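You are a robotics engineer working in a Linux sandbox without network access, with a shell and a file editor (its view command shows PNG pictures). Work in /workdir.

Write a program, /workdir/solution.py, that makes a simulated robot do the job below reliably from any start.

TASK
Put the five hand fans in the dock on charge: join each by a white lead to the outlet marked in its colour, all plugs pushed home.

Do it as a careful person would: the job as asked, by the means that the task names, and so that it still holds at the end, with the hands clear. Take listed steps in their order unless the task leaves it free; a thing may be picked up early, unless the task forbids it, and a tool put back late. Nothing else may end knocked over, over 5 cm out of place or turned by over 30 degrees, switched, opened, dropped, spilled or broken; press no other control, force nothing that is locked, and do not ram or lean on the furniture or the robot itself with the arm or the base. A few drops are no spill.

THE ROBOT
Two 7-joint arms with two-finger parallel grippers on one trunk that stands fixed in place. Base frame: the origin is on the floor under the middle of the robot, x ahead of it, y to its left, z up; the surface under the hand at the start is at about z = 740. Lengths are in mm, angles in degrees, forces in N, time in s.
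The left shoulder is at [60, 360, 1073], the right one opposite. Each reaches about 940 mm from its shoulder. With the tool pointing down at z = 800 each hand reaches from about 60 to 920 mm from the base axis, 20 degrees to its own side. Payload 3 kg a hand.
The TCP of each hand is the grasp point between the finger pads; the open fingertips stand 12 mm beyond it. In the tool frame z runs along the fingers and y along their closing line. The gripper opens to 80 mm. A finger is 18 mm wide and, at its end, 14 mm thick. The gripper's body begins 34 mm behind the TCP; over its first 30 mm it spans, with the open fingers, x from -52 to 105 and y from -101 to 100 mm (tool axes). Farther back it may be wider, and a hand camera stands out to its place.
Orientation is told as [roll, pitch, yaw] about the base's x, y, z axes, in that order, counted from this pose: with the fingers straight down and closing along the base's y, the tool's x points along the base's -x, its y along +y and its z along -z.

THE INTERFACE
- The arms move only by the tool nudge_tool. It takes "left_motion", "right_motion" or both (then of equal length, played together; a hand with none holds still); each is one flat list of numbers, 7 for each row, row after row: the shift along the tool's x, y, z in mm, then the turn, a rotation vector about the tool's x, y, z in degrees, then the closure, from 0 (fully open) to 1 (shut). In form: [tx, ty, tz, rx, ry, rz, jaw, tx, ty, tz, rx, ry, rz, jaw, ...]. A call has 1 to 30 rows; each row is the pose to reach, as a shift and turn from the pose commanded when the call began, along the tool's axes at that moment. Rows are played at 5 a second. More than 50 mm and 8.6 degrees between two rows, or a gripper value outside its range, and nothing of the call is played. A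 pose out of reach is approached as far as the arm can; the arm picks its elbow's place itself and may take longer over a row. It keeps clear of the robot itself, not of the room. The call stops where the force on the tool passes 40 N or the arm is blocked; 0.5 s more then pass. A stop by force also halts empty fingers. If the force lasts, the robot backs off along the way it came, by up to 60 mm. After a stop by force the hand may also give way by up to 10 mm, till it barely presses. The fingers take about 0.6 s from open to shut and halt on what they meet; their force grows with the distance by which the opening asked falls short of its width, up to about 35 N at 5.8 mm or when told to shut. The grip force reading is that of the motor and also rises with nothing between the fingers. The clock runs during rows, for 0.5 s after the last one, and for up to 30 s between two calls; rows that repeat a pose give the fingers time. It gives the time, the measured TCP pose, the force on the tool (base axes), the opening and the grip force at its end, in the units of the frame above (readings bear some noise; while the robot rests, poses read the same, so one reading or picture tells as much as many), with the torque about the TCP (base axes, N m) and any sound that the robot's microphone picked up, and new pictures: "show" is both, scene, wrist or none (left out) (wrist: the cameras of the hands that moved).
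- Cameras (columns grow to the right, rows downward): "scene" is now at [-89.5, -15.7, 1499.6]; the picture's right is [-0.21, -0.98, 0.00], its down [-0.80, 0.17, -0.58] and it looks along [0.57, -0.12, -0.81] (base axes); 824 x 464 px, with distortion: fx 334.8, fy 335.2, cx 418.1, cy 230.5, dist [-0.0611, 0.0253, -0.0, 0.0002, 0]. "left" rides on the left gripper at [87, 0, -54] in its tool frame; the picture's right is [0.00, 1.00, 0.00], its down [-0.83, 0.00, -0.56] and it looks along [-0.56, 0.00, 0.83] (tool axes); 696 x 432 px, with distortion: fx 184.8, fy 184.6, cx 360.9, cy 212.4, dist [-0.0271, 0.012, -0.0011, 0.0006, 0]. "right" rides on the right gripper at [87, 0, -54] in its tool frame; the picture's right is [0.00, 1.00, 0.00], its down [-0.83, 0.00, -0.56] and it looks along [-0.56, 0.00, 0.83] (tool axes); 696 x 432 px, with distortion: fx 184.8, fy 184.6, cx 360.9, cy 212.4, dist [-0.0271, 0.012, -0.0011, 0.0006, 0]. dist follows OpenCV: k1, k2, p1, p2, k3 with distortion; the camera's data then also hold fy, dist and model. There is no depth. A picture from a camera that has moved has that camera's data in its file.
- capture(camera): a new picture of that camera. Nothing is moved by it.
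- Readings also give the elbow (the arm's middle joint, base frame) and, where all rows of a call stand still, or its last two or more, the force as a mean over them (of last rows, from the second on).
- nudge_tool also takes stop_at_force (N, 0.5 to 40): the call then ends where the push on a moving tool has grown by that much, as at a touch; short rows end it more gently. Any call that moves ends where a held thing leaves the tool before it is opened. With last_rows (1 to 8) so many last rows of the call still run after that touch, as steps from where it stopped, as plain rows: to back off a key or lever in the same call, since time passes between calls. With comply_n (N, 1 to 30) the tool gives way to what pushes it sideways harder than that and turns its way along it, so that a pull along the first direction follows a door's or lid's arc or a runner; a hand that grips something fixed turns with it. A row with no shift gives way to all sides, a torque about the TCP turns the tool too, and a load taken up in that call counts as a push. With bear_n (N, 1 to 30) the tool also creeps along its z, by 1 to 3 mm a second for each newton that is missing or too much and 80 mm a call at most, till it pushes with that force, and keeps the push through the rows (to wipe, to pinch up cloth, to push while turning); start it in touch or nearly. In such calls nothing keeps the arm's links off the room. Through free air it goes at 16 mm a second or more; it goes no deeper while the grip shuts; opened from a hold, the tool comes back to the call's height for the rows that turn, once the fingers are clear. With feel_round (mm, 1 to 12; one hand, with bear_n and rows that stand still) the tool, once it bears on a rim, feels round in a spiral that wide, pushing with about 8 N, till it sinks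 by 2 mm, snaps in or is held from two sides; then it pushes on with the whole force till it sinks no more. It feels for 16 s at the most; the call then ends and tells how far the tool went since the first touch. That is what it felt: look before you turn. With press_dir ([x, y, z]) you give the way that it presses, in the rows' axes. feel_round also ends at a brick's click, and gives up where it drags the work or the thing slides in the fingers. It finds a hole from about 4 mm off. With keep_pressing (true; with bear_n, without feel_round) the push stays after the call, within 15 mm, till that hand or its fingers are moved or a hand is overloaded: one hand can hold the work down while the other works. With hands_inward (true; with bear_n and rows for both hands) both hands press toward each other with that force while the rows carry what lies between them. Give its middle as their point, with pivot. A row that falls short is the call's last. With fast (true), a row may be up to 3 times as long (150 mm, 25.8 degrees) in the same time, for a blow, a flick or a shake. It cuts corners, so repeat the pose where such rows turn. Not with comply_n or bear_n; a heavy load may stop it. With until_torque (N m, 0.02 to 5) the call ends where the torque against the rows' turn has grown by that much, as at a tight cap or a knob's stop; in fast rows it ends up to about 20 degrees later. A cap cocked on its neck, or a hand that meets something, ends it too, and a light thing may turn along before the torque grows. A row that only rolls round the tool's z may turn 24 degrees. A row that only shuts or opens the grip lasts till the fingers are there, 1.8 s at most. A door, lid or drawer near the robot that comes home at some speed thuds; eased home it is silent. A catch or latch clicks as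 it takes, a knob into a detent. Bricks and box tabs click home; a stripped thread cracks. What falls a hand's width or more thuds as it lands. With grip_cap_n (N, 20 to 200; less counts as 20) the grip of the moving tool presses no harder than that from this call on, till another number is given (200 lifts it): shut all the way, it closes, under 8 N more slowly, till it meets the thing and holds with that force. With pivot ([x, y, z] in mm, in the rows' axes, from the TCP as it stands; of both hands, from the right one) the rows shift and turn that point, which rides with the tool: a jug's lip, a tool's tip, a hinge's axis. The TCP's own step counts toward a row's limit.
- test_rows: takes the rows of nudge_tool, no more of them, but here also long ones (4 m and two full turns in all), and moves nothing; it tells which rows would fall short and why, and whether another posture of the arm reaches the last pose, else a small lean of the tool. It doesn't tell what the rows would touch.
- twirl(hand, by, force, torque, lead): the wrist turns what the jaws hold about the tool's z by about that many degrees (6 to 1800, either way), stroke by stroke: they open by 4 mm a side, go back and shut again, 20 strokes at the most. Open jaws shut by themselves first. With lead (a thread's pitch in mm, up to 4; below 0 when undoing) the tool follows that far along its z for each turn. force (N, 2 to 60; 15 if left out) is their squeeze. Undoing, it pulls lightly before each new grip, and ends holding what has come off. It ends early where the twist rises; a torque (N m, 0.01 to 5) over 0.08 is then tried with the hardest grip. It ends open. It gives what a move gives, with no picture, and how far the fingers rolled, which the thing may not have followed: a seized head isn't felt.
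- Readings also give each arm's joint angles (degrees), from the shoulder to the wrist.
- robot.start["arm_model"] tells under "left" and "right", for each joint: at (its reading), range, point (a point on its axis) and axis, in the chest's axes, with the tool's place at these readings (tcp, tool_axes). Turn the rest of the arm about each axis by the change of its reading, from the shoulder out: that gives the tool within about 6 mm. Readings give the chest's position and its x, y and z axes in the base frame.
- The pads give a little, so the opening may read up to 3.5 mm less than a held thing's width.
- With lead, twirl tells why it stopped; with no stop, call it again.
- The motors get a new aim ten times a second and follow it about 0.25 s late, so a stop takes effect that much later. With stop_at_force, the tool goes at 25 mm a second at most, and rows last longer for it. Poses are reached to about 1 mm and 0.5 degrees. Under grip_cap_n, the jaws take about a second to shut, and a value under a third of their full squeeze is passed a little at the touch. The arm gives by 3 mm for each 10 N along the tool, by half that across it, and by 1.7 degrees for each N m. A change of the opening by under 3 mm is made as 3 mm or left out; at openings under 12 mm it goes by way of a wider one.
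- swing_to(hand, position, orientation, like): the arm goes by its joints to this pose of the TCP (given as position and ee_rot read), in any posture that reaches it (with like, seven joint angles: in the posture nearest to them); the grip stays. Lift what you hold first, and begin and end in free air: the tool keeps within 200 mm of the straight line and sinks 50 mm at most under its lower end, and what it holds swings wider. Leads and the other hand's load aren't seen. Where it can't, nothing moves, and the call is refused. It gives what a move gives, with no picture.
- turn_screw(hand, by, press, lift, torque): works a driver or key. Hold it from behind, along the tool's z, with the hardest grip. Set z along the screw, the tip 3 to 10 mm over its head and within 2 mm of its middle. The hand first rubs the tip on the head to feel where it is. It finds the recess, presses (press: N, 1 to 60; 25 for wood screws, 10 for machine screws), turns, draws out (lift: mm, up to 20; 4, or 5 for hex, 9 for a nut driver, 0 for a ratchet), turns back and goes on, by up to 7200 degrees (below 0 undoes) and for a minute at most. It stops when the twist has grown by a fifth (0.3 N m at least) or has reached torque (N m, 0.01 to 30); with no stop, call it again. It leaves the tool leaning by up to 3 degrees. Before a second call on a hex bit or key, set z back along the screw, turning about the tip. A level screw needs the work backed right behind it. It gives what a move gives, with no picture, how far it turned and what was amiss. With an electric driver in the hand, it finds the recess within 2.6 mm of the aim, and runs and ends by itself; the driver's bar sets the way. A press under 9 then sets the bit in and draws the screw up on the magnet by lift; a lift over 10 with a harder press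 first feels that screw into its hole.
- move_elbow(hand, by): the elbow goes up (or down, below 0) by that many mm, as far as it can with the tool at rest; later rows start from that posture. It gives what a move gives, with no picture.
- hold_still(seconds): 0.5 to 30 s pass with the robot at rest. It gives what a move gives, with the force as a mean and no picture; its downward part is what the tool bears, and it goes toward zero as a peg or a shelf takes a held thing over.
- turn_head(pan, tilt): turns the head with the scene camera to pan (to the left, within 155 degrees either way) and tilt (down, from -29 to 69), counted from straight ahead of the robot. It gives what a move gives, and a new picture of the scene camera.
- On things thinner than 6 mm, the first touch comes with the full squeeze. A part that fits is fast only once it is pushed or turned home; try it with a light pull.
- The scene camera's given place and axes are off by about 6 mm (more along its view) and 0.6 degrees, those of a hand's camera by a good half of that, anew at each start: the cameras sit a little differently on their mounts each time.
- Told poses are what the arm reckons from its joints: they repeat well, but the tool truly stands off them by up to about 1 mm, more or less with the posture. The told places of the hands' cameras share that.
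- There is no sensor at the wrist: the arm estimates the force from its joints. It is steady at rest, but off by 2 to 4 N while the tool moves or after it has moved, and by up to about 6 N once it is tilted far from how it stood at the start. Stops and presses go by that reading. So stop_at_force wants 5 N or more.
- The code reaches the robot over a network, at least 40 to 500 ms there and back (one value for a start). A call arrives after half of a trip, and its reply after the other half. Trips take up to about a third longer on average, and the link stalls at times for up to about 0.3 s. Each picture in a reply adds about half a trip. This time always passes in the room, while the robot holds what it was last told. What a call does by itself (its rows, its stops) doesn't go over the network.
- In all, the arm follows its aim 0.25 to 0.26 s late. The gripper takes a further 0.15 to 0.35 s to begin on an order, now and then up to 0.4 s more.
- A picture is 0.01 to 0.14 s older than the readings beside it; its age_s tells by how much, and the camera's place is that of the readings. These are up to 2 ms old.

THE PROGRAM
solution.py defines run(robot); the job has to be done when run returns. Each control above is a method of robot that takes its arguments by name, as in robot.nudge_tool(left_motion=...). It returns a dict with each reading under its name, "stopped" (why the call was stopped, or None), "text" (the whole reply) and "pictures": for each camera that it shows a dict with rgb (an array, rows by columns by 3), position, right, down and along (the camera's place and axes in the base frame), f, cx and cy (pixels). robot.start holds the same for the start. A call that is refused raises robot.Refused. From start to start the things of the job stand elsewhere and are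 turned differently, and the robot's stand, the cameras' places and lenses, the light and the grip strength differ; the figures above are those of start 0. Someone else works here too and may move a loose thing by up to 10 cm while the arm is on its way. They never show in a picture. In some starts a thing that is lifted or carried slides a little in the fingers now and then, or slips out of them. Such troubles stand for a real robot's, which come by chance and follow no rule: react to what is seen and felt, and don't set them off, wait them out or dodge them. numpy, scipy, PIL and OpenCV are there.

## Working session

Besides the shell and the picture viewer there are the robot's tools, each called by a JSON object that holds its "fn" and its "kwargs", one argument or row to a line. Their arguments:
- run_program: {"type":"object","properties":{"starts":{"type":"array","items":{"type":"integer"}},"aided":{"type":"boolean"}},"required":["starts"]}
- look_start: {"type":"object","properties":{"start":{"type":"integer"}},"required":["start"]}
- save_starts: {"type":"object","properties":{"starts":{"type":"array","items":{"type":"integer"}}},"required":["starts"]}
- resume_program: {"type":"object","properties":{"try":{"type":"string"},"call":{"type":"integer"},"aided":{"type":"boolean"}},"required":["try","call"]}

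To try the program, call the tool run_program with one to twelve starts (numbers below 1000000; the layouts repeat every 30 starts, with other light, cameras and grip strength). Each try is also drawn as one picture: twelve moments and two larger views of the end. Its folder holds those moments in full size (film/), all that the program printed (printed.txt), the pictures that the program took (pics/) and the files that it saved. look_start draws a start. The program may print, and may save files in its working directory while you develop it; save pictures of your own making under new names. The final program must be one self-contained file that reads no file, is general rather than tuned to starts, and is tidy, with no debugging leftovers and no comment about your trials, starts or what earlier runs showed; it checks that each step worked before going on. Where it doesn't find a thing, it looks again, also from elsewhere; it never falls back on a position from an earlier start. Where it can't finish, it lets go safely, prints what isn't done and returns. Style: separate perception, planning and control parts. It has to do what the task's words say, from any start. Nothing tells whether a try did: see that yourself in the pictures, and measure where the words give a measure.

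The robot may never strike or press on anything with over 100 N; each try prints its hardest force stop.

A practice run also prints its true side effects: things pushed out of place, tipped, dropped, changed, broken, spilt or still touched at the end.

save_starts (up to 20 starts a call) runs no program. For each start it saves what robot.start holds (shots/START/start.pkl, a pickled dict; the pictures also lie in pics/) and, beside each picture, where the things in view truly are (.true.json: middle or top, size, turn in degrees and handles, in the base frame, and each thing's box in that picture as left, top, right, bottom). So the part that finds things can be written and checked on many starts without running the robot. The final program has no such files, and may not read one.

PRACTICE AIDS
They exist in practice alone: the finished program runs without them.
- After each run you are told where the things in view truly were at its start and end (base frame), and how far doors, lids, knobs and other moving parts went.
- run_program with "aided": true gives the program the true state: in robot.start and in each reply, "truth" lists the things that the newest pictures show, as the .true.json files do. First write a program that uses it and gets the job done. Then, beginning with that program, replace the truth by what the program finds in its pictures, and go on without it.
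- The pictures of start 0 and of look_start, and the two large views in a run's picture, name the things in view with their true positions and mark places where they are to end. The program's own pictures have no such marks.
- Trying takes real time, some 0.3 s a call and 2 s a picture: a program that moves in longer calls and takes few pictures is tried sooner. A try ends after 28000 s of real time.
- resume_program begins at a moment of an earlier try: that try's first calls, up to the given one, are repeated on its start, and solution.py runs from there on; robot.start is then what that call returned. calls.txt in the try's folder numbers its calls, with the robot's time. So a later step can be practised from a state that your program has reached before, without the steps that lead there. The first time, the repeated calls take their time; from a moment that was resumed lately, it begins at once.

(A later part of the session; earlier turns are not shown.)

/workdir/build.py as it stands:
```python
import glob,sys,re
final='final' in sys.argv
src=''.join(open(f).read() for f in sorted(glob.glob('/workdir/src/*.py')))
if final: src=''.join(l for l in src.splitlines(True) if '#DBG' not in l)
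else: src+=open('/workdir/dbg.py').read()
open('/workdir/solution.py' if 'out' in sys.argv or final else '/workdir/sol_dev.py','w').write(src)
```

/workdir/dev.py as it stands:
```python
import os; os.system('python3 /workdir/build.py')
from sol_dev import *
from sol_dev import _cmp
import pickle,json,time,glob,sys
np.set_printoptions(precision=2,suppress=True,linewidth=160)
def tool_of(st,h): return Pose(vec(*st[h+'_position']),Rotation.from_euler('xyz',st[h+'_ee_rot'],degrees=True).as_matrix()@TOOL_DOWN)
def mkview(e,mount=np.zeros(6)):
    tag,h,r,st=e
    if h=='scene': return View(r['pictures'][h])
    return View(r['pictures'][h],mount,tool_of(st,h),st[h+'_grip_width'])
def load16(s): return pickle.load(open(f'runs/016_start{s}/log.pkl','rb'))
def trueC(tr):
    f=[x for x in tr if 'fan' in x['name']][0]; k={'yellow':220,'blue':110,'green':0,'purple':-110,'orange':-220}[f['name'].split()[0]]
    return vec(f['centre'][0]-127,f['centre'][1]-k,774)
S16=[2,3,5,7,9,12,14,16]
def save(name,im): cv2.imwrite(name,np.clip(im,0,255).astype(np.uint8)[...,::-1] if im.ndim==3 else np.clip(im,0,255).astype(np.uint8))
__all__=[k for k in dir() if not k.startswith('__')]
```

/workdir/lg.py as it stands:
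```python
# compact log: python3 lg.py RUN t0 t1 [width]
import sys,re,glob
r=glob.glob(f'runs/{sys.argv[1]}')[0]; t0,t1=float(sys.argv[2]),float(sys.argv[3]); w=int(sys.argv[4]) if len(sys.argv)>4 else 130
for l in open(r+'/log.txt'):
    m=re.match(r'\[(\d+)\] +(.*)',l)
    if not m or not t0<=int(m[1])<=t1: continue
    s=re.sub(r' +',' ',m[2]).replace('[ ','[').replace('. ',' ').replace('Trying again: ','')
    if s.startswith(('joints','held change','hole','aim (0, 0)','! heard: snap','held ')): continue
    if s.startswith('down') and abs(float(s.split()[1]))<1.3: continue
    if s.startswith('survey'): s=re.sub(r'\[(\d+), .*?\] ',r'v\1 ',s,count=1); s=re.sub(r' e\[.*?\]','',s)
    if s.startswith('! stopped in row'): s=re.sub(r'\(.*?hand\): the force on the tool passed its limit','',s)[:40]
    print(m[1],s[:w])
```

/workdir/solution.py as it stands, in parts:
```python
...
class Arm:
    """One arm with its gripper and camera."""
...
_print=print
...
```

```bash
cd /workdir; python3 lg.py 032_start0 0 2000 150 | grep -v "^[0-9]* \(push\|! stop\|after\|close\|grip\)"
```

```text
26 dock left [0.9 3 -5.2 -0.2 0.1 0.2] [519.7 -59.2 774 ] -0.08 [np.int64(1), np.int64(0), np.int64(2), np.int64(4), np.int64(3)]
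60 dock right [-3.4 1.1 -5.6 -0.2 -0.2 0.1] [520.1 -60.7 773.4] -0.13 [np.int64(1), np.int64(0), np.int64(2), np.int64(4), np.int64(3)]
73 survey 0 v5 11 plugs; s[446 -448 746.] h-52 r74 p2 s0.47 FALSE / s[332 -408 737.] h166 r43 p-19 s0.40 tilt63
73 FAN 2 -170.0
102 survey 1 v18 11 plugs; s[447 -449 746.] h-51 r78 p-1 s0.55 FALSE / s[334 -408 737.] h165 r41 p-11 s0.39 FALSE
102 leads [-96,254 -120,266 d4c] *[-86,105 -119,124 d18c] [12,-232 -3,-205 d25c] [-7,246 -41,228 d19c] [- -129,-269 d60]
102 carry small 0.0 [433.7 45.5 752.6] [59.6 0 0 ] [386.5 119.6 743.2] -75.0
150 survey 2 v24 11 plugs; s[447 -449 746.] h-51 r75 p2 s0.47 FALSE / s[332 -408 737.] h-12 r41 p15 s0.42 tilt63
150 leads [-96,254 -120,266 d4c] [12,-232 -3,-205 d26c] [-7,246 -41,228 d19c] *[-134,180 -120,125 d34c] [- -129,-269 d60]
210 survey 3 v32 10 plugs; l[435 52 746.] h129 r3 p-11 s0.69 tilt78 / s[446 -449 746.] h-51 r75 p3 s0.45 FALSE / s[332 -408 737.] h-13 r42 p14 s0.42 tilt6
210 tether [-42 228.] 0.17
210 tether [-86 112.] 0.69
210 tether [-4 -205.] 0.29
210 leads [-96,254 -120,266 d5c] [12,-232 -3,-205 d26c] [-7,246 -41,228 d22c] *[- -85,112 d29] [- -129,-269 d60]
210 carry large 0.0 [434.8 51.6 753.1] [-50.9 0 0 ] [376.2 14.7 743.9] -15.0
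235 down 1.96 [0.2 0.8 2.8]
239 caged 38 l[379 13 744.] h156 r0 p0 s0.80 e[0.4 -0.5 0.1] tilt90
266 FAN 1 -170.0
286 survey 4 v41 7 plugs; 
286 leads *[-96,255 -120,267 d4c] [-7,247 -41,228 d21c] [11,-231 -3,-204 d32c] [- -129,-267 d60]
286 carry large 0.0 [478.4 168.9 753.2] [98.9 0 0 ] [385.9 106 744.5] 75.0
310 down 1.71 [-1.9 0.8 1.5]
332 survey 5 v47 8 plugs; s[409 282 747.] h79 r90 p-0 s0.42 FALSE
332 leads [9,217 -134,165 d24c] [11,-231 -3,-204 d29c] *[-107,252 -121,266 d102] [- -129,-267 d60]
332 cord [[-107.0, 278.0, -30.0], [-105.0, 308.0, -29.0], [-95.0, 335.0, -26.0], [-82.0, 362.0, -26.0], [-64.0, 386.0, -26.0]] 0.85
332 haul 120.0 12.55 [452.8 323.2 752 ] 52.29 [434.9 75.9 743.7] 75.0
384 ! heard: thud, thud
395 survey 6 v53 5 plugs; 
395 leads *[11,213 -124,185 d16c] [11,-232 -4,-204 d30c] [- -129,-267 d60]
410 cord [[2.0, 236.0, -30.0], [-11.0, 263.0, -30.0], [-23.0, 291.0, -30.0], [-35.0, 318.0, -30.0], [-48.0, 345.0, -30.0]] 0.95
410 haul 15.0 2.33 [517.9 186.3 752 ] -66.72 [444.8 45.9 743.7] 90.0
418 down 8.15 [-1.4 2.4 0.5]
420 SETBACK the fingers missed the cord.
438 survey 7 v63 5 plugs; l[515 -264 745.] h76 r0 p0 s0.56 tilt90
438 leads *[11,213 -124,184 d10c] [11,-231 -4,-204 d35c] [- -129,-267 d60]
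455 cord [[2.0, 236.0, -30.0], [-10.0, 263.0, -30.0], [-23.0, 290.0, -30.0], [-36.0, 318.0, -30.0], [-48.0, 345.0, -30.0]] 0.95
455 haul 30.0 3.83 [511.9 199.6 752 ] -66.37 [444.8 45.9 743.7] 90.0
502 survey 8 v74 5 plugs; l[515 -264 745.] h76 r0 p0 s0.58 tilt90
502 leads *[-87,104 -145,171 d57c] [12,-232 -4,-204 d36c] [- -130,-267 d60]
502 carry small 0.0 [432.6 45.5 753.2] [65.3 0 0 ] [405.9 61 743.7] 75.0
526 caged 80 s[404 62 744.] h-123 r0 p-0 s0.89 e[-0.1 1.3 0.8] tilt86
567 survey 9 v83 4 plugs; 
567 tether [-82 164.] 0.48
567 leads [11,-231 -3,-204 d29c] *[- -82,163 d50] [- -129,-267 d60]
567 carry large 0.0 [437.6 104.6 753.2] [-0.3 0 0 ] [405.9 106 744.5] -0.0
590 caged 89 l[408 106 744.] h178 r0 p0 s0.85 e[-1.2 1.3 -0.4] tilt90
616 FAN 3 -170.0
634 survey 10 v92 5 plugs; s[447 -449 746.] h-51 r78 p-1 s0.56 FALSE / s[331 -408 737.] h-14 r41 p14 s0.41 tilt63
634 leads [12,-232 -3,-205 d28c] *[- -129,-269 d60]
634 SETBACK the small plug isn't in sight.
658 survey 11 v97 4 plugs; s[447 -450 746.] h-52 r90 p0 s0.39 FALSE
658 leads [12,-232 -3,-205 d28c] *[- -129,-269 d60]
677 cord [[-159.0, -352.0, -25.0], [-130.0, -357.0, -19.0], [-101.0, -363.0, -19.0], [-73.0, -371.0, -25.0], [-45.0, -382.0, -28.0], [-22.0, -398.0, -29.0
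677 haul 10.0 0.81 [364.8 -413.4 752.5] -15.29 [394.6 -270.4 743.2] -30.0
720 survey 12 v108 4 plugs; 
720 leads *[-135,-203 -157,-244 d58c] [12,-232 -3,-206 d56c]
776 survey 13 v116 3 plugs; l[515 -264 744.] h69 r0 p-0 s0.60 tilt86
776 tether [-109 -243.] 0.56
776 tether [-5 -203.] 0.48
776 leads [12,-232 -5,-203 d30c] *[- -108,-242 d35]
805 ! right hand out of reach, approached as far as the arm can: row 1 (row 1: joint 6 at its end (1 is at the shoulder); short by 6.0 mm and 0.0 degrees)
805 stopped out of reach [-0.1 1.3 0.4]
805 SETBACK the right arm didn't get through.
833 survey 14 v123 1 plugs; l[414 -301 746.] h-162 r8 p-8 s0.81 tilt81
833 tether [-106 -241.] 0.54
833 leads *[- -105,-240 d30]
833 carry large 0.0 [413.9 -301.2 752.9] [17.8 0 0 ] [395.6 -255.4 743.9] 15.0
856 down 1.86 [-1.7 2.1 2.7]
860 caged 129 l[398 -256 744.] h-166 r0 p-0 s0.83 e[0.5 -0.3 3.1] tilt79
910 FAN 0 -170.0
910 FAN 4 -170.0
927 final 136
959 survey 15 v137 1 plugs; s[528 -270 746.] h-173 r90 p-0 s0.43 tilt78
959 FAN 0 -170.0
959 FAN 4 -170.0
982 final 151
986 SETBACK Not done: the small plug for fan 1 from the left isn't home.
986 SETBACK Not done: the small plug for fan 5 from the left isn't home.
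986 SETBACK Not done: the large plug for fan 1 from the left isn't home.
986 SETBACK Not done: the large plug for fan 5 from the left isn't home.
```

```bash
cd /workdir; python3 lg.py 032_start8 690 900 170; awk '$2>825 && $2<845' runs/032_start8/calls.txt; ls runs/032_start8/film; python3 vv.py 032_start8 2 0.8 - 126 127
```

```text
695 survey 11 v102 4 plugs; l[404 -124 748.] h158 r8 p-9 s0.76 tilt78 / l[284 242 750.] h-163 r90 p0 s0.66 tilt90 / s[428 -111 745.] h-64 r0 p-0 s0.49 tilt88
695 leads [-89,148 - d60] [8,-151 -15,-164 d112] *[- -136,201 d60]
695 SETBACK the small plug isn't in sight.
723 survey 12 v107 4 plugs; l[405 -124 748.] h159 r6 p-11 s0.83 tilt78 / l[284 242 750.] h-163 r90 p-0 s0.70 tilt90
723 leads *[-89,148 -136,201 d118] [6,-148 -14,-164 d96]
723 cord [[-82.0, 172.0, -30.0], [-74.0, 201.0, -29.0], [-67.0, 230.0, -23.0], [-52.0, 254.0, -16.0], [-32.0, 273.0, -5.0]] 0.89
723 haul 25.0 3.5 [344.1 231.9 752.6] 74.86 [297.1 130.5 744.4] 90.0
742 grip 1.2
757 after 113
780 survey 13 v114 4 plugs; l[405 -124 748.] h159 r6 p-12 s0.83 tilt78
780 leads [-126,88 - d60] [7,-148 -15,-164 d84] *[- -167,206 d60]
780 SETBACK the small plug isn't in sight.
807 survey 14 v120 4 plugs; l[405 -125 746.] h159 r2 p-11 s0.77 tilt78 / s[255 245 744.] h132 r0 p0 s0.45 FALSE
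807 leads *[-126,88 - d60] [7,-149 -14,-165 d88]
807 cord [[-124.0, 113.0, -30.0], [-116.0, 142.0, -28.0], [-100.0, 166.0, -28.0], [-73.0, 180.0, -28.0], [-44.0, 184.0, -26.0]] 0.86
807 haul 10.0 2.03 [296.4 158.1 751.8] 76.52 [297.1 114.8 743.5] 105.0
824 grip 1.2
832 after 126
834 ! stopped in row 1  at 146 N (the readin
853 survey 15 v127 3 plugs; s[282 143 747.] h-21 r31 p14 s0.88 tilt103 / l[405 -125 746.] h159 r2 p-12 s0.74 tilt78
853 leads *[-138,102 - d60] [7,-149 -14,-165 d88]
853 carry small 0.0 [281.9 142.6 754.5] [158.5 0 0 ] [288 84.9 743.5] 105.0
868 close 133 s[281 142 748.] h-21 r31 p14 s0.79 e[-0.1 -0.3 1.4] tilt103
874 grip 13.6
880 down 1.82 [1 0.8 1.5]
884 caged 134 None
456 828.7 s nudge_tool
457 832.0 s nudge_tool
458 832.2 s capture
459 833.5 s nudge_tool
460 835.0 s nudge_tool
461 836.7 s nudge_tool
462 839.5 s swing_to
463 841.6 s nudge_tool
464 841.8 s capture
465 843.6 s nudge_tool
466 843.7 s capture
00_0s.png
01_46s.png
02_97s.png
03_162s.png
04_224s.png
05_354s.png
06_487s.png
07_704s.png
08_832s.png
09_1026s.png
10_1201s.png
11_1448s.png
```

View /workdir/runs/032_start8/film.png

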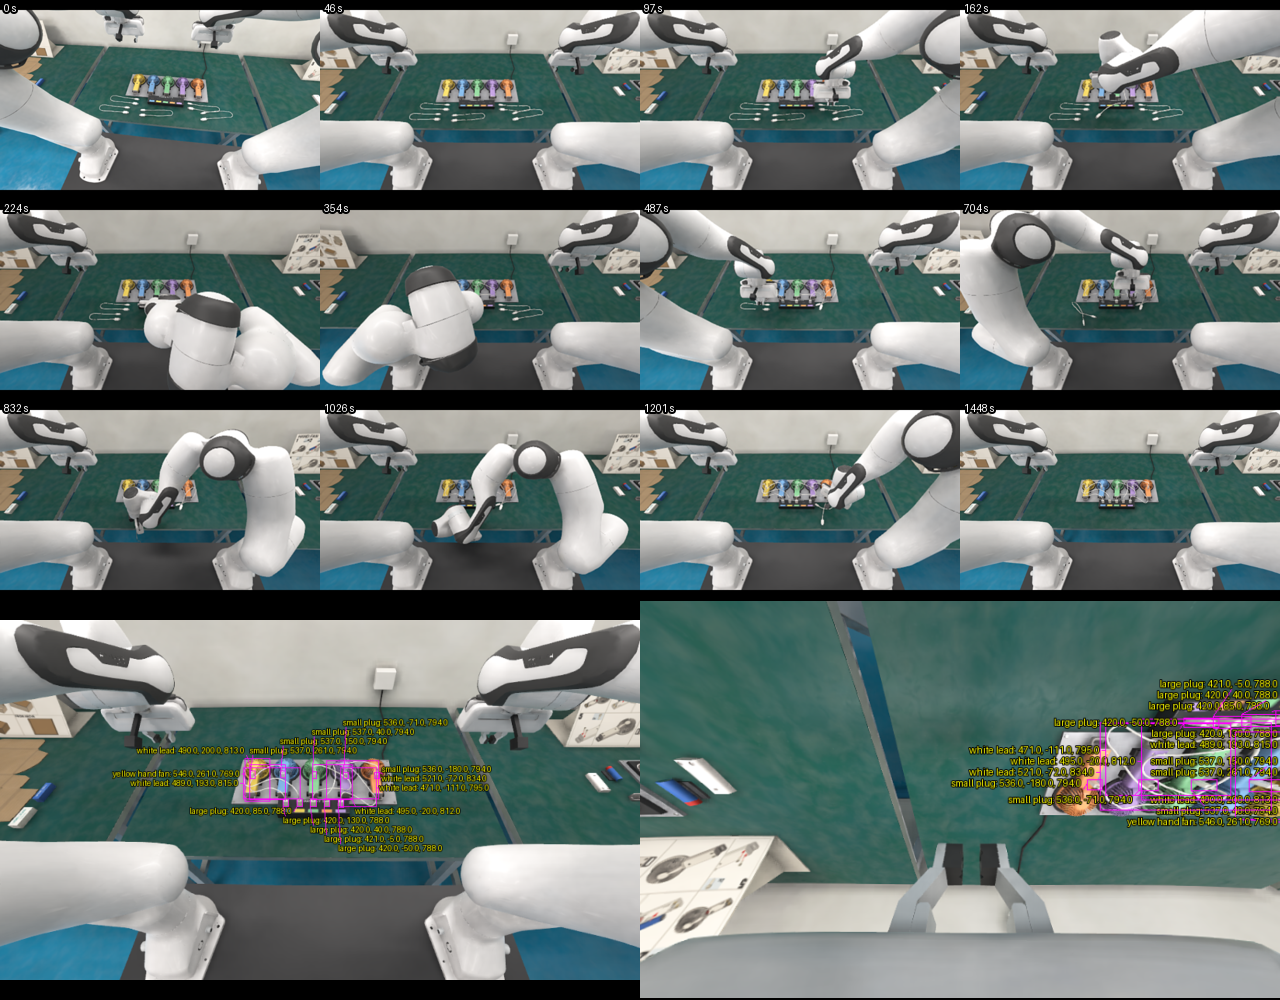

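```bash
cd /workdir; python3 build.py out; cat >> solution.py <<'EOF'

def run(robot):
    a=Arm(robot,'right')
    def show(r):
        for k in ('t','right_position','right_ee_rot','right_contact_force','right_moment','right_grip_width','right_finger_force','right_joint angles','right_elbow'): _print(k,r.get(k),end='; ')
        _print()
    show(robot.start)
    cv2.imwrite('a.png',robot.capture(camera='scene')['pictures']['scene']['rgb'][...,::-1])
    cv2.imwrite('b.png',robot.capture(camera='right')['pictures']['right']['rgb'][...,::-1])
    cv2.imwrite('c.png',robot.capture(camera='left')['pictures']['left']['rgb'][...,::-1])
    r=robot.nudge_tool(right_motion=[0,0,0,0,0,0,1-10.2/80]*3); show(r); _print(r['stopped'])
EOF
```

```text
(no output)
```

{"fn": "resume_program", "kwargs": {
  "try": "032_start8",
  "call": 457,
  "aided": true
}}

```text
start 8: the program ran to its end; ended at 835 s after 4 calls; force stops 0; side effects: charging lead1 b is still touched; charging lead1 is still touched; picture: runs/033_start8/film.png
truly, at the start (base frame, mm): white lead middle [411.0, 353.0, 742.0]; large plug middle [384.0, 246.0, 744.0], turned 176.0 degrees; small plug middle [422.0, 243.0, 744.0], turned 176.0 degrees; white lead middle [330.0, 402.0, 742.0]; large plug middle [310.0, 294.0, 744.0], turned 180.0 degrees; small plug middle [348.0, 293.0, 744.0], turned 180.0 degrees; white lead middle [332.0, 69.0, 742.0]; large plug middle [302.0, 176.0, 744.0], turned 6.0 degrees; small plug middle [340.0, 180.0, 744.0], turned 6.0 degrees; white lead middle [399.0, -238.0, 743.0]; large plug middle [386.0, -132.0, 744.0], turned -4.0 degrees; small plug middle [424.0, -126.0, 744.0], turned -6.0 degrees; white lead middle [360.0, -320.0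, 743.0]; large plug middle [315.0, -213.0, 744.0], turned 14.0 degrees; small plug middle [360.0, -214.0, 744.0], turned 16.0 degrees; orange hand fan middle [547.0, -180.0, 769.0], turned -90.0 degrees
truly, at the end (base frame, mm): white lead middle [238.0, 167.0, 625.0]; small plug middle [304.0, 116.0, 749.0], turned 40.0 degrees; white lead middle [491.0, 200.0, 813.0]; large plug middle [420.0, 130.0, 788.0], turned 91.0 degrees; small plug middle [537.0, 150.0, 794.0], turned 91.0 degrees; white lead middle [493.0, -21.0, 811.0]; large plug middle [420.0, 40.0, 788.0], turned 89.0 degrees; small plug middle [537.0, 40.0, 794.0], turned 89.0 degrees; white lead middle [488.0, -185.0, 765.0]; large plug middle [405.0, -124.0, 747.0], turned -110.0 degrees; small plug middle [426.0, -108.0, 745.0], turned -161.0 degrees; white lead middle [492.0, -109.0, 806.0]; large plug middle [420.0, -50.0, 788.0], turned 90.0 degrees; small plug middle [536.0, -71.0, 794.0], turned 89.0 degrees; blue hand fan middle [547.0, 150.0, 769.0], turned -90.0 degrees; green hand fan middle [546.0, 40.0, 769.0], turned -90.0 degrees
t 832.0; right_position [289.9, 141.9, 756.8]; right_ee_rot [0.3, 0.1, 103.5]; right_contact_force [0.1, -0.5, 0.8]; right_moment [-0.03, -0.17, 0.07]; right_grip_width 1.2; right_finger_force 42.9; right_joint angles [37.3, 38.0, 25.0, 122.3, -34.7, 27.0, -14.4]; right_elbow [240.0, -179.0, 1275.9]; 
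t 834.5; right_position [290.0, 141.8, 756.9]; right_ee_rot [0.3, 0.1, 103.5]; right_contact_force [0.1, -0.5, 0.8]; right_moment [-0.02, -0.15, 0.07]; right_grip_width 10.2; right_finger_force 0.5; right_joint angles [37.3, 37.9, 25.0, 122.3, -34.7, 27.0, -14.4]; right_elbow [240.0, -179.0, 1275.9]; 
None
```

```bash
cd /workdir; python3 build.py out; cat >> solution.py <<'EOF'

def run(robot):
    _print(robot.start['text'][:1500])
    cv2.imwrite('b.png',robot.capture(camera='right')['pictures']['right']['rgb'][...,::-1])
EOF
```

```text
(no output)
```

{"fn": "resume_program", "kwargs": {
  "try": "032_start8",
  "call": 459,
  "aided": true
}}

```text
start 8: the program ran to its end; ended at 834 s after 1 calls; force stops 1, the hardest at 146 N; side effects: charging lead1 b is still touched; charging lead1 is still touched; picture: runs/034_start8/film.png
truly, at the start (base frame, mm): white lead middle [411.0, 353.0, 742.0]; large plug middle [384.0, 246.0, 744.0], turned 176.0 degrees; small plug middle [422.0, 243.0, 744.0], turned 176.0 degrees; white lead middle [330.0, 402.0, 742.0]; large plug middle [310.0, 294.0, 744.0], turned 180.0 degrees; small plug middle [348.0, 293.0, 744.0], turned 180.0 degrees; white lead middle [332.0, 69.0, 742.0]; large plug middle [302.0, 176.0, 744.0], turned 6.0 degrees; small plug middle [340.0, 180.0, 744.0], turned 6.0 degrees; white lead middle [399.0, -238.0, 743.0]; large plug middle [386.0, -132.0, 744.0], turned -4.0 degrees; small plug middle [424.0, -126.0, 744.0], turned -6.0 degrees; white lead middle [360.0, -320.0, 743.0]; large plug middle [315.0, -213.0, 744.0], turned 14.0 degrees; small plug middle [360.0, -214.0, 744.0], turned 16.0 degrees; orange hand fan middle [547.0, -180.0, 769.0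], turned -90.0 degrees
truly, at the end (base frame, mm): white lead middle [236.0, 163.0, 620.0]; small plug middle [301.0, 122.0, 748.0], turned 23.0 degrees; white lead middle [491.0, 200.0, 813.0]; large plug middle [420.0, 130.0, 788.0], turned 91.0 degrees; small plug middle [537.0, 150.0, 794.0], turned 91.0 degrees; white lead middle [493.0, -21.0, 811.0]; large plug middle [420.0, 40.0, 788.0], turned 89.0 degrees; small plug middle [537.0, 40.0, 794.0], turned 89.0 degrees; white lead middle [488.0, -185.0, 765.0]; large plug middle [405.0, -124.0, 747.0], turned -110.0 degrees; small plug middle [426.0, -108.0, 745.0], turned -161.0 degrees; white lead middle [492.0, -109.0, 806.0]; large plug middle [420.0, -50.0, 788.0], turned 90.0 degrees; small plug middle [536.0, -71.0, 794.0], turned 89.0 degrees; blue hand fan middle [547.0, 150.0, 769.0], turned -90.0 degrees; green hand fan middle [546.0, 40.0, 769.0], turned -90.0 degrees
t: 833.5
left_position: [450.2, 430.2, 1039.8]
left_ee_rot: [-0.1, 0.1, 0.0]
left_contact_force: [1.5, 0.4, -3.1]
left_mean force: [-0.02, 0.8, -2.46]
left_moment: [0.01, 0.13, 0.02]
left_grip_width: 19.2
left_finger_force: 0.1
left_joint angles: [-6.7, -24.5, -3.4, 148.6, -1.6, 55.9, -8.9]
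left_elbow: [4.1, 358.0, 1395.1]
right_position: [290.2, 142.3, 757.9]
right_ee_rot: [0.3, 0.7, 103.8]
right_contact_force: [1.2, 1.3, -0.4]
right_mean force: [1.19, 1.33, 2.47]
right_moment: [-0.12, 0.07, -0.07]
right_grip_width: 10.2
right_finger_force: 0.4
right_joint angles: [37.4, 37.9, 25.1, 121.9, -34.5, 28.0, -14.6]
right_elbow: [240.0, -177.9, 1277.0]
right joints allow a turn about the tool's z of: [200.0, -210.0]
chest position: [0.4, 0.0, 1073.1]
chest axes: [[1.0, 0.0, -0.0003], [0.0, 1.0, -0.0002], [0.0003, 0.0002, 1.0]]
head pan, tilt: [0.0, 54.1]
stops so far: 1, the hardest at 146 N
stopped in row 1 (right hand): the force on the tool passed its limit at 146 N (the readings are from after the stop); the commanded pose is now the measured one
```

```bash
cd /workdir; cat d9.py; python3 d9.py 032_start0 0,480 2 4 5 6; ls v | head -30
```

```text
# d9.py RUN k1 k2.. : rectified survey pictures side by side
from vv import *
D=load(sys.argv[1]); ims=[]
y0,y1=(float(a) for a in sys.argv[2].split(','))
for k in map(int,sys.argv[3:]):
    e=D['surveys'][k]; d=e['dock']; dock=Dock(Pose(d[0],d[1]),d[2],d[3],d[4]); vs=[view_of(D,i) for i in e['views']]
    g=plane_grid(dock.frame,np.arange(170,-200,-1.),np.arange(y1,y0,-1.),-31); im=np.zeros(g.shape,np.float32); best=np.full(g.shape[:2],np.inf)
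    for v in vs:
        r=v.camera.p-g; c=np.where(v.sees(g),(r**2).sum(2)/r[...,2],np.inf); b=c<best; best[b]=c[b]; im[b]=v.sample(g)[b]
    im=im.astype(np.uint8); cv2.putText(im,f"{k} t{e['t']:.0f}",(3,16),0,.6,(255,0,0),2); ims.append(im)
c=max(1,int(1300/(y1-y0))); c=min(c,len(ims)); ims+=[ims[0]*0]*(-len(ims)%c); save('v/m.png',np.vstack([np.hstack(ims[i:i+c]) for i in range(0,len(ims),c)]))
m.png
m0.png
m1.png
m15.png
m2.png
m8.png
s2_00.png
s2_01.png
s2_02.png
s2_03.png
s2_04.png
s2_05.png
s2_06.png
s2_07.png
s2_08.png
s2_09.png
s2_10.png
s2_11.png
s2_12.png
s2_13.png
s2_14.png
s2_15.png
s2_16.png
s2_17.png
s2_18.png
s2_19.png
s2_20.png
s2_21.png
s2_22.png
s2_23.png
```

View /workdir/v/m.png

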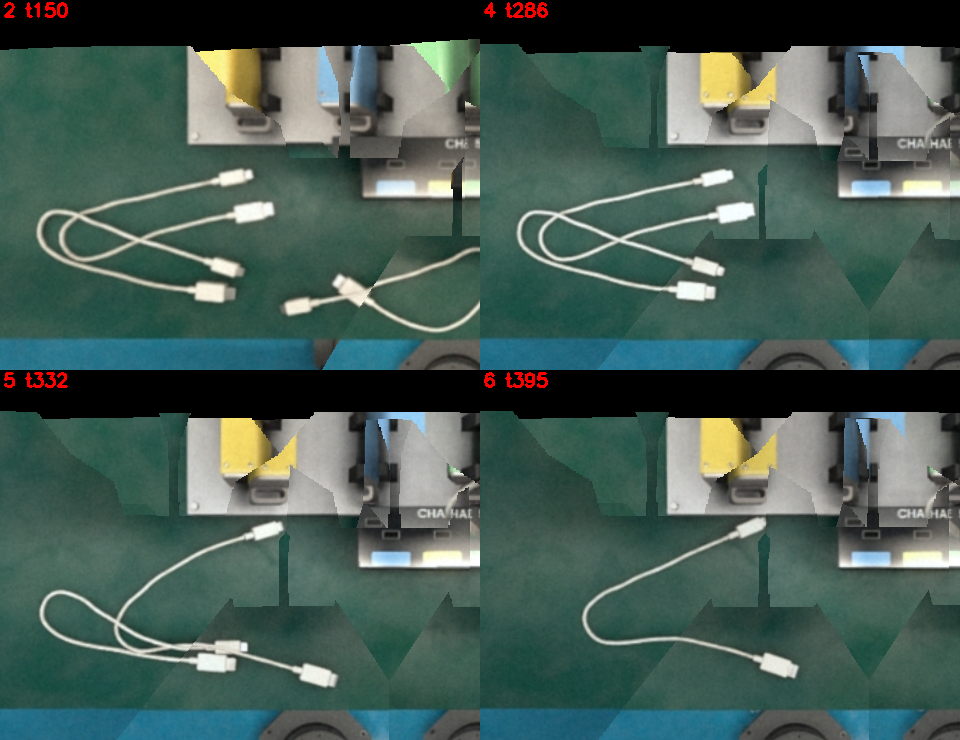

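```bash
cd /workdir; python3 d9.py 032_start0 -520,-40 10 12 13 14; cp v/m.png v/m0.png; python3 lg.py 032_start15 70 1500 140 | grep -v "^[0-9]* \(push\|! stop\|after\|close\|grip\|down\|caged\)" | head -90
```

```text
75 survey 0 v5 10 plugs; 
75 FAN 2 -170.0
108 survey 1 v18 10 plugs; 
108 leads *[-72,-42 -105,-60 d79] [-96,154 -128,173 d13c] [4,208 -32,201 d52c] [-71,-168 -109,-161 d17c] [8,-197 -29,-199 d13c]
108 carry small 0.0 [448.1 46.8 752.8] [-61.7 0 0 ] [376.5 148.9 743.4] -90.0
146 SETBACK the fingers didn't shut cleanly on the small plug.
166 survey 2 v25 9 plugs; 
166 leads [-71,-168 -109,-161 d14c] [8,-198 -29,-199 d8c] [-96,154 -128,174 d15c] [4,209 -32,201 d50c] *[-127,48 - d60]
226 survey 3 v33 9 plugs; s[340 77 744.] h-173 r0 p0 s0.61 FALSE
226 tether [-109 -161.] 0.18
226 tether [-30 -199.] 0.31
226 tether [-128 174.] 0.21
226 tether [-33 201.] 0.26
226 leads [8,-197 -29,-199 d8c] [-71,-168 -109,-161 d15c] [-96,154 -128,174 d14c] [4,208 -32,201 d49c] [-180,-11 - d60] *[- - d60]
226 SETBACK the large plug isn't in sight.
255 survey 4 v38 9 plugs; s[339 77 744.] h-174 r0 p-0 s0.54 FALSE
255 tether [-109 -161.] 0.15
255 tether [-129 174.] 0.16
255 tether [-30 -199.] 0.27
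255 tether [-33 201.] 0.22
255 leads [-71,-168 -108,-160 d14c] [8,-198 -29,-199 d10c] [-96,154 -128,174 d15c] [4,208 -32,201 d53c] *[- - d60]
278 cord [[12.0, -143.0, 178.0], [11.0, -123.0, 200.0], [10.0, -97.0, 214.0], [8.0, -71.0, 202.0], [5.0, -53.0, 179.0], [2.0, -35.0, 156.0], [4.
278 haul 10.0 6.28 [532.7 -50.9 958.5] 88.8 [395.7 13.9 744.1] -105.0
290 SETBACK the fingers missed the cord.
310 survey 5 v48 9 plugs; s[340 77 744.] h-173 r0 p-0 s0.52 FALSE
310 tether [-109 -161.] 0.18
310 tether [-30 -199.] 0.3
310 tether [-128 174.] 0.22
310 tether [-33 201.] 0.3
310 leads [8,-197 -29,-198 d7c] [-95,154 -128,173 d13c] [-71,-168 -109,-161 d13c] [4,208 -32,200 d51c] *[- - d60]
336 cord [[4.0, -136.0, 180.0], [9.0, -118.0, 203.0], [10.0, -92.0, 216.0], [8.0, -69.0, 199.0], [5.0, -50.0, 176.0], [1.0, -32.0, 153.0], [1.0,
336 haul 15.0 2.52 [526.4 -41 964 ] 76.03 [395.7 13.9 744.1] -105.0
348 SETBACK the fingers missed the cord.
369 survey 6 v59 9 plugs; s[337 76 745.] h-174 r10 p-6 s0.43 FALSE
369 tether [-129 176.] 0.16
369 tether [-109 -160.] 0.16
369 tether [-30 -198.] 0.33
369 tether [-33 203.] 0.29
369 leads [-71,-167 -109,-160 d20c] [-96,155 -128,175 d12c] [7,-196 -30,-197 d13c] [3,210 -33,202 d59c] *[- - d60]
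393 cord [[-41.0, -140.0, 226.0], [-55.0, -127.0, 203.0], [-69.0, -116.0, 179.0], [-63.0, -100.0, 156.0], [-45.0, -78.0, 145.0], [-23.0, -63.0, 
393 SETBACK the large plug isn't in sight.
415 survey 7 v70 9 plugs; s[340 77 744.] h-174 r0 p-0 s0.55 FALSE
415 tether [-109 -161.] 0.16
415 tether [-129 174.] 0.17
415 tether [-30 -199.] 0.27
415 tether [-33 201.] 0.24
415 leads [-71,-168 -109,-160 d14c] [-96,154 -128,173 d16c] [4,208 -32,201 d54c] [8,-198 -29,-199 d14c] *[- - d60]
439 cord [[5.0, -145.0, 175.0], [8.0, -124.0, 196.0], [10.0, -99.0, 210.0], [9.0, -72.0, 198.0], [6.0, -52.0, 176.0], [1.0, -37.0, 152.0], [2.0,
439 haul 40.0 5.12 [529.8 -31 976.5] 80.84 [395.6 43.9 744.1] 105.0
450 SETBACK the fingers missed the cord.
471 survey 8 v81 9 plugs; s[340 77 744.] h-173 r0 p-0 s0.51 FALSE
471 tether [-109 -161.] 0.16
471 tether [-128 174.] 0.19
471 tether [-30 -199.] 0.31
471 tether [-33 201.] 0.29
471 leads [-71,-168 -109,-161 d14c] [-96,154 -128,174 d14c] [7,-197 -30,-198 d11c] [4,208 -32,201 d52c] *[- - d60]
497 cord [[4.0, -148.0, 177.0], [7.0, -126.0, 196.0], [9.0, -102.0, 213.0], [9.0, -75.0, 206.0], [5.0, -57.0, 183.0], [1.0, -38.0, 161.0], [8.0,
497 haul 55.0 6.75 [529.5 -21.2 985.1] 87.29 [435.7 -16 744.1] 75.0
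509 SETBACK the fingers missed the cord.
512 FAN 1 -170.0
527 survey 9 v92 9 plugs; s[335 78 747.] h-177 r90 p0 s0.46 FALSE
527 tether [-129 176.] 0.16
527 tether [-109 -160.] 0.17
527 tether [-30 -198.] 0.33
527 tether [-33 202.] 0.28
527 leads [-71,-167 -109,-160 d18c] *[-96,155 -128,175 d12c] [7,-196 -30,-198 d11c] [3,209 -33,202 d56c] [- - d60]
527 carry small 0.0 [422.5 244.2 753.6] [56.8 0 0 ] [425.2 223.5 744.1] 75.0
603 survey 10 v101 8 plugs; l[531 242 748.] h-168 r4 p-15 s0.60 tilt72 / s[530 222 745.] h-149 r0 p-0 s0.45 tilt76 / s[338 77 745.] h-175 r0 p-0
603 tether [-80 179.] 0.7
603 tether [12 153.] 0.59
603 tether [-80 179.] 0.5
603 tether [-30 -198.] 0.32
603 tether [-109 -160.] 0.18
603 tether [12 153.] 0.4
603 leads [-71,-167 -109,-159 d21c] [7,-196 -30,-198 d11c] *[- -80,179 d23] [- 11,153 d96]
603 carry large 0.0 [438.9 267.5 753.6] [19.8 0 0 ] [405.3 268.5 744.9] -0.0
653 ! left hand out of reach, approached as far as the arm can: row 4 (row 4: joint 6 at its end (1 is at the shoulder); short by 12.0 mm and 0.
653 stopped out of reach [0.5 1.5 0 ]
653 SETBACK the left arm didn't get through.
681 survey 11 v110 7 plugs; l[410 273 748.] h-175 r5 p-18 s0.76 tilt71 / s[514 253 750.] h114 r81 p-13 s0.53 tilt69 / s[336 77 745.] h-172 r0 p-
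681 tether [-109 184.] 0.69
681 tether [-109 -160.] 0.17
681 tether [-109 184.] 0.56
681 tether [-31 -198.] 0.31
681 leads [-72,-167 -109,-159 d16c] [7,-196 -30,-197 d14c] *[- -109,184 d16] [- - d60]
681 carry large 0.0 [410.2 272.6 754.5] [4.9 0 0 ] [405.2 238.5 744.9] -0.0
727 survey 12 v116 7 plugs; l[401 239 748.] h-164 r3 p-18 s0.75 tilt71 / s[336 77 745.] h-172 r0 p-0 s0.48 FALSE / s[515 252 750.] h116 r82 p-12
727 tether [-118 150.] 0.7
727 tether [-109 -160.] 0.17
727 tether [-118 150.] 0.53
```

View /workdir/v/m0.png

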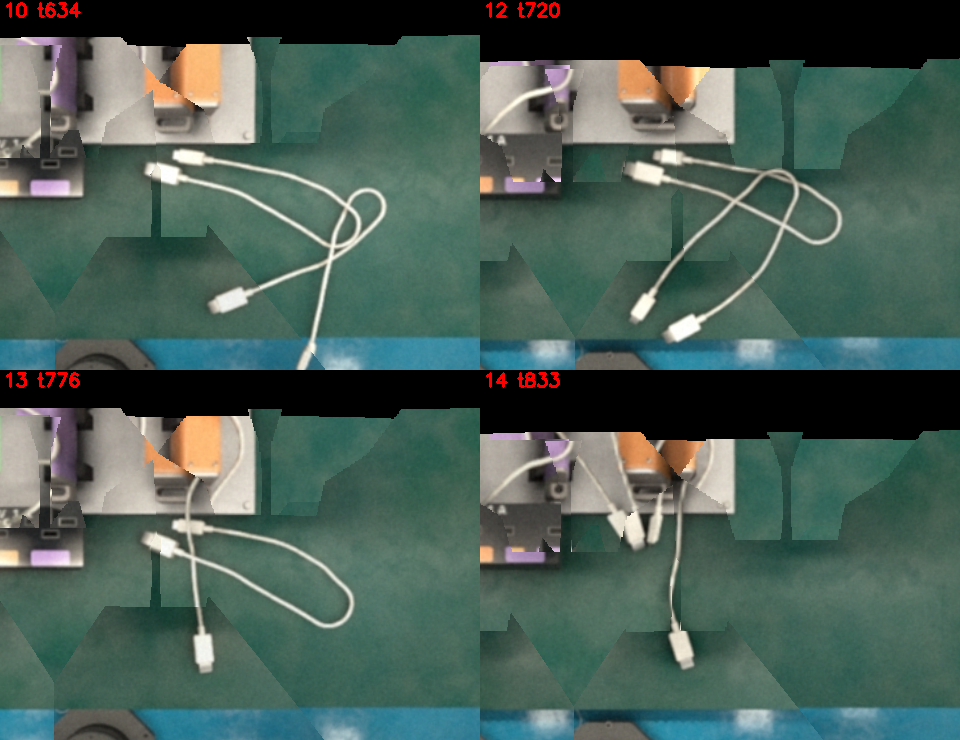

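```bash
cd /workdir; python3 lg.py 032_start0 720 835 140; python3 vv.py 032_start0 2 0.9 - 114 115 119 121 122 125
```

```text
720 survey 12 v108 4 plugs; 
720 leads *[-135,-203 -157,-244 d58c] [12,-232 -3,-206 d56c]
731 close 113 s[384 -264 744.] h146 r0 p-0 s0.80 e[0.4 -0.6 2.3] tilt90
738 grip 12.1
754 push [-0.1 -0.1 -7.4] [-1.4 1.8 2.1] True 12.1
759 after 115
776 survey 13 v116 3 plugs; l[515 -264 744.] h69 r0 p-0 s0.60 tilt86
776 tether [-109 -243.] 0.56
776 tether [-5 -203.] 0.48
776 leads [12,-232 -5,-203 d30c] *[- -108,-242 d35]
787 close 121 l[411 -303 744.] h-174 r0 p-0 s0.89 e[0 -1 -0.4] tilt90
794 grip 16.4
805 ! right hand out of reach, approached as far as the arm can: row 1 (row 1: joint 6 at its end (1 is at the shoulder); short by 6.0 mm and 0.
805 stopped out of reach [-0.1 1.3 0.4]
805 SETBACK the right arm didn't get through.
833 survey 14 v123 1 plugs; l[414 -301 746.] h-162 r8 p-8 s0.81 tilt81
833 tether [-106 -241.] 0.54
833 leads *[- -105,-240 d30]
833 carry large 0.0 [413.9 -301.2 752.9] [17.8 0 0 ] [395.6 -255.4 743.9] 15.0
```

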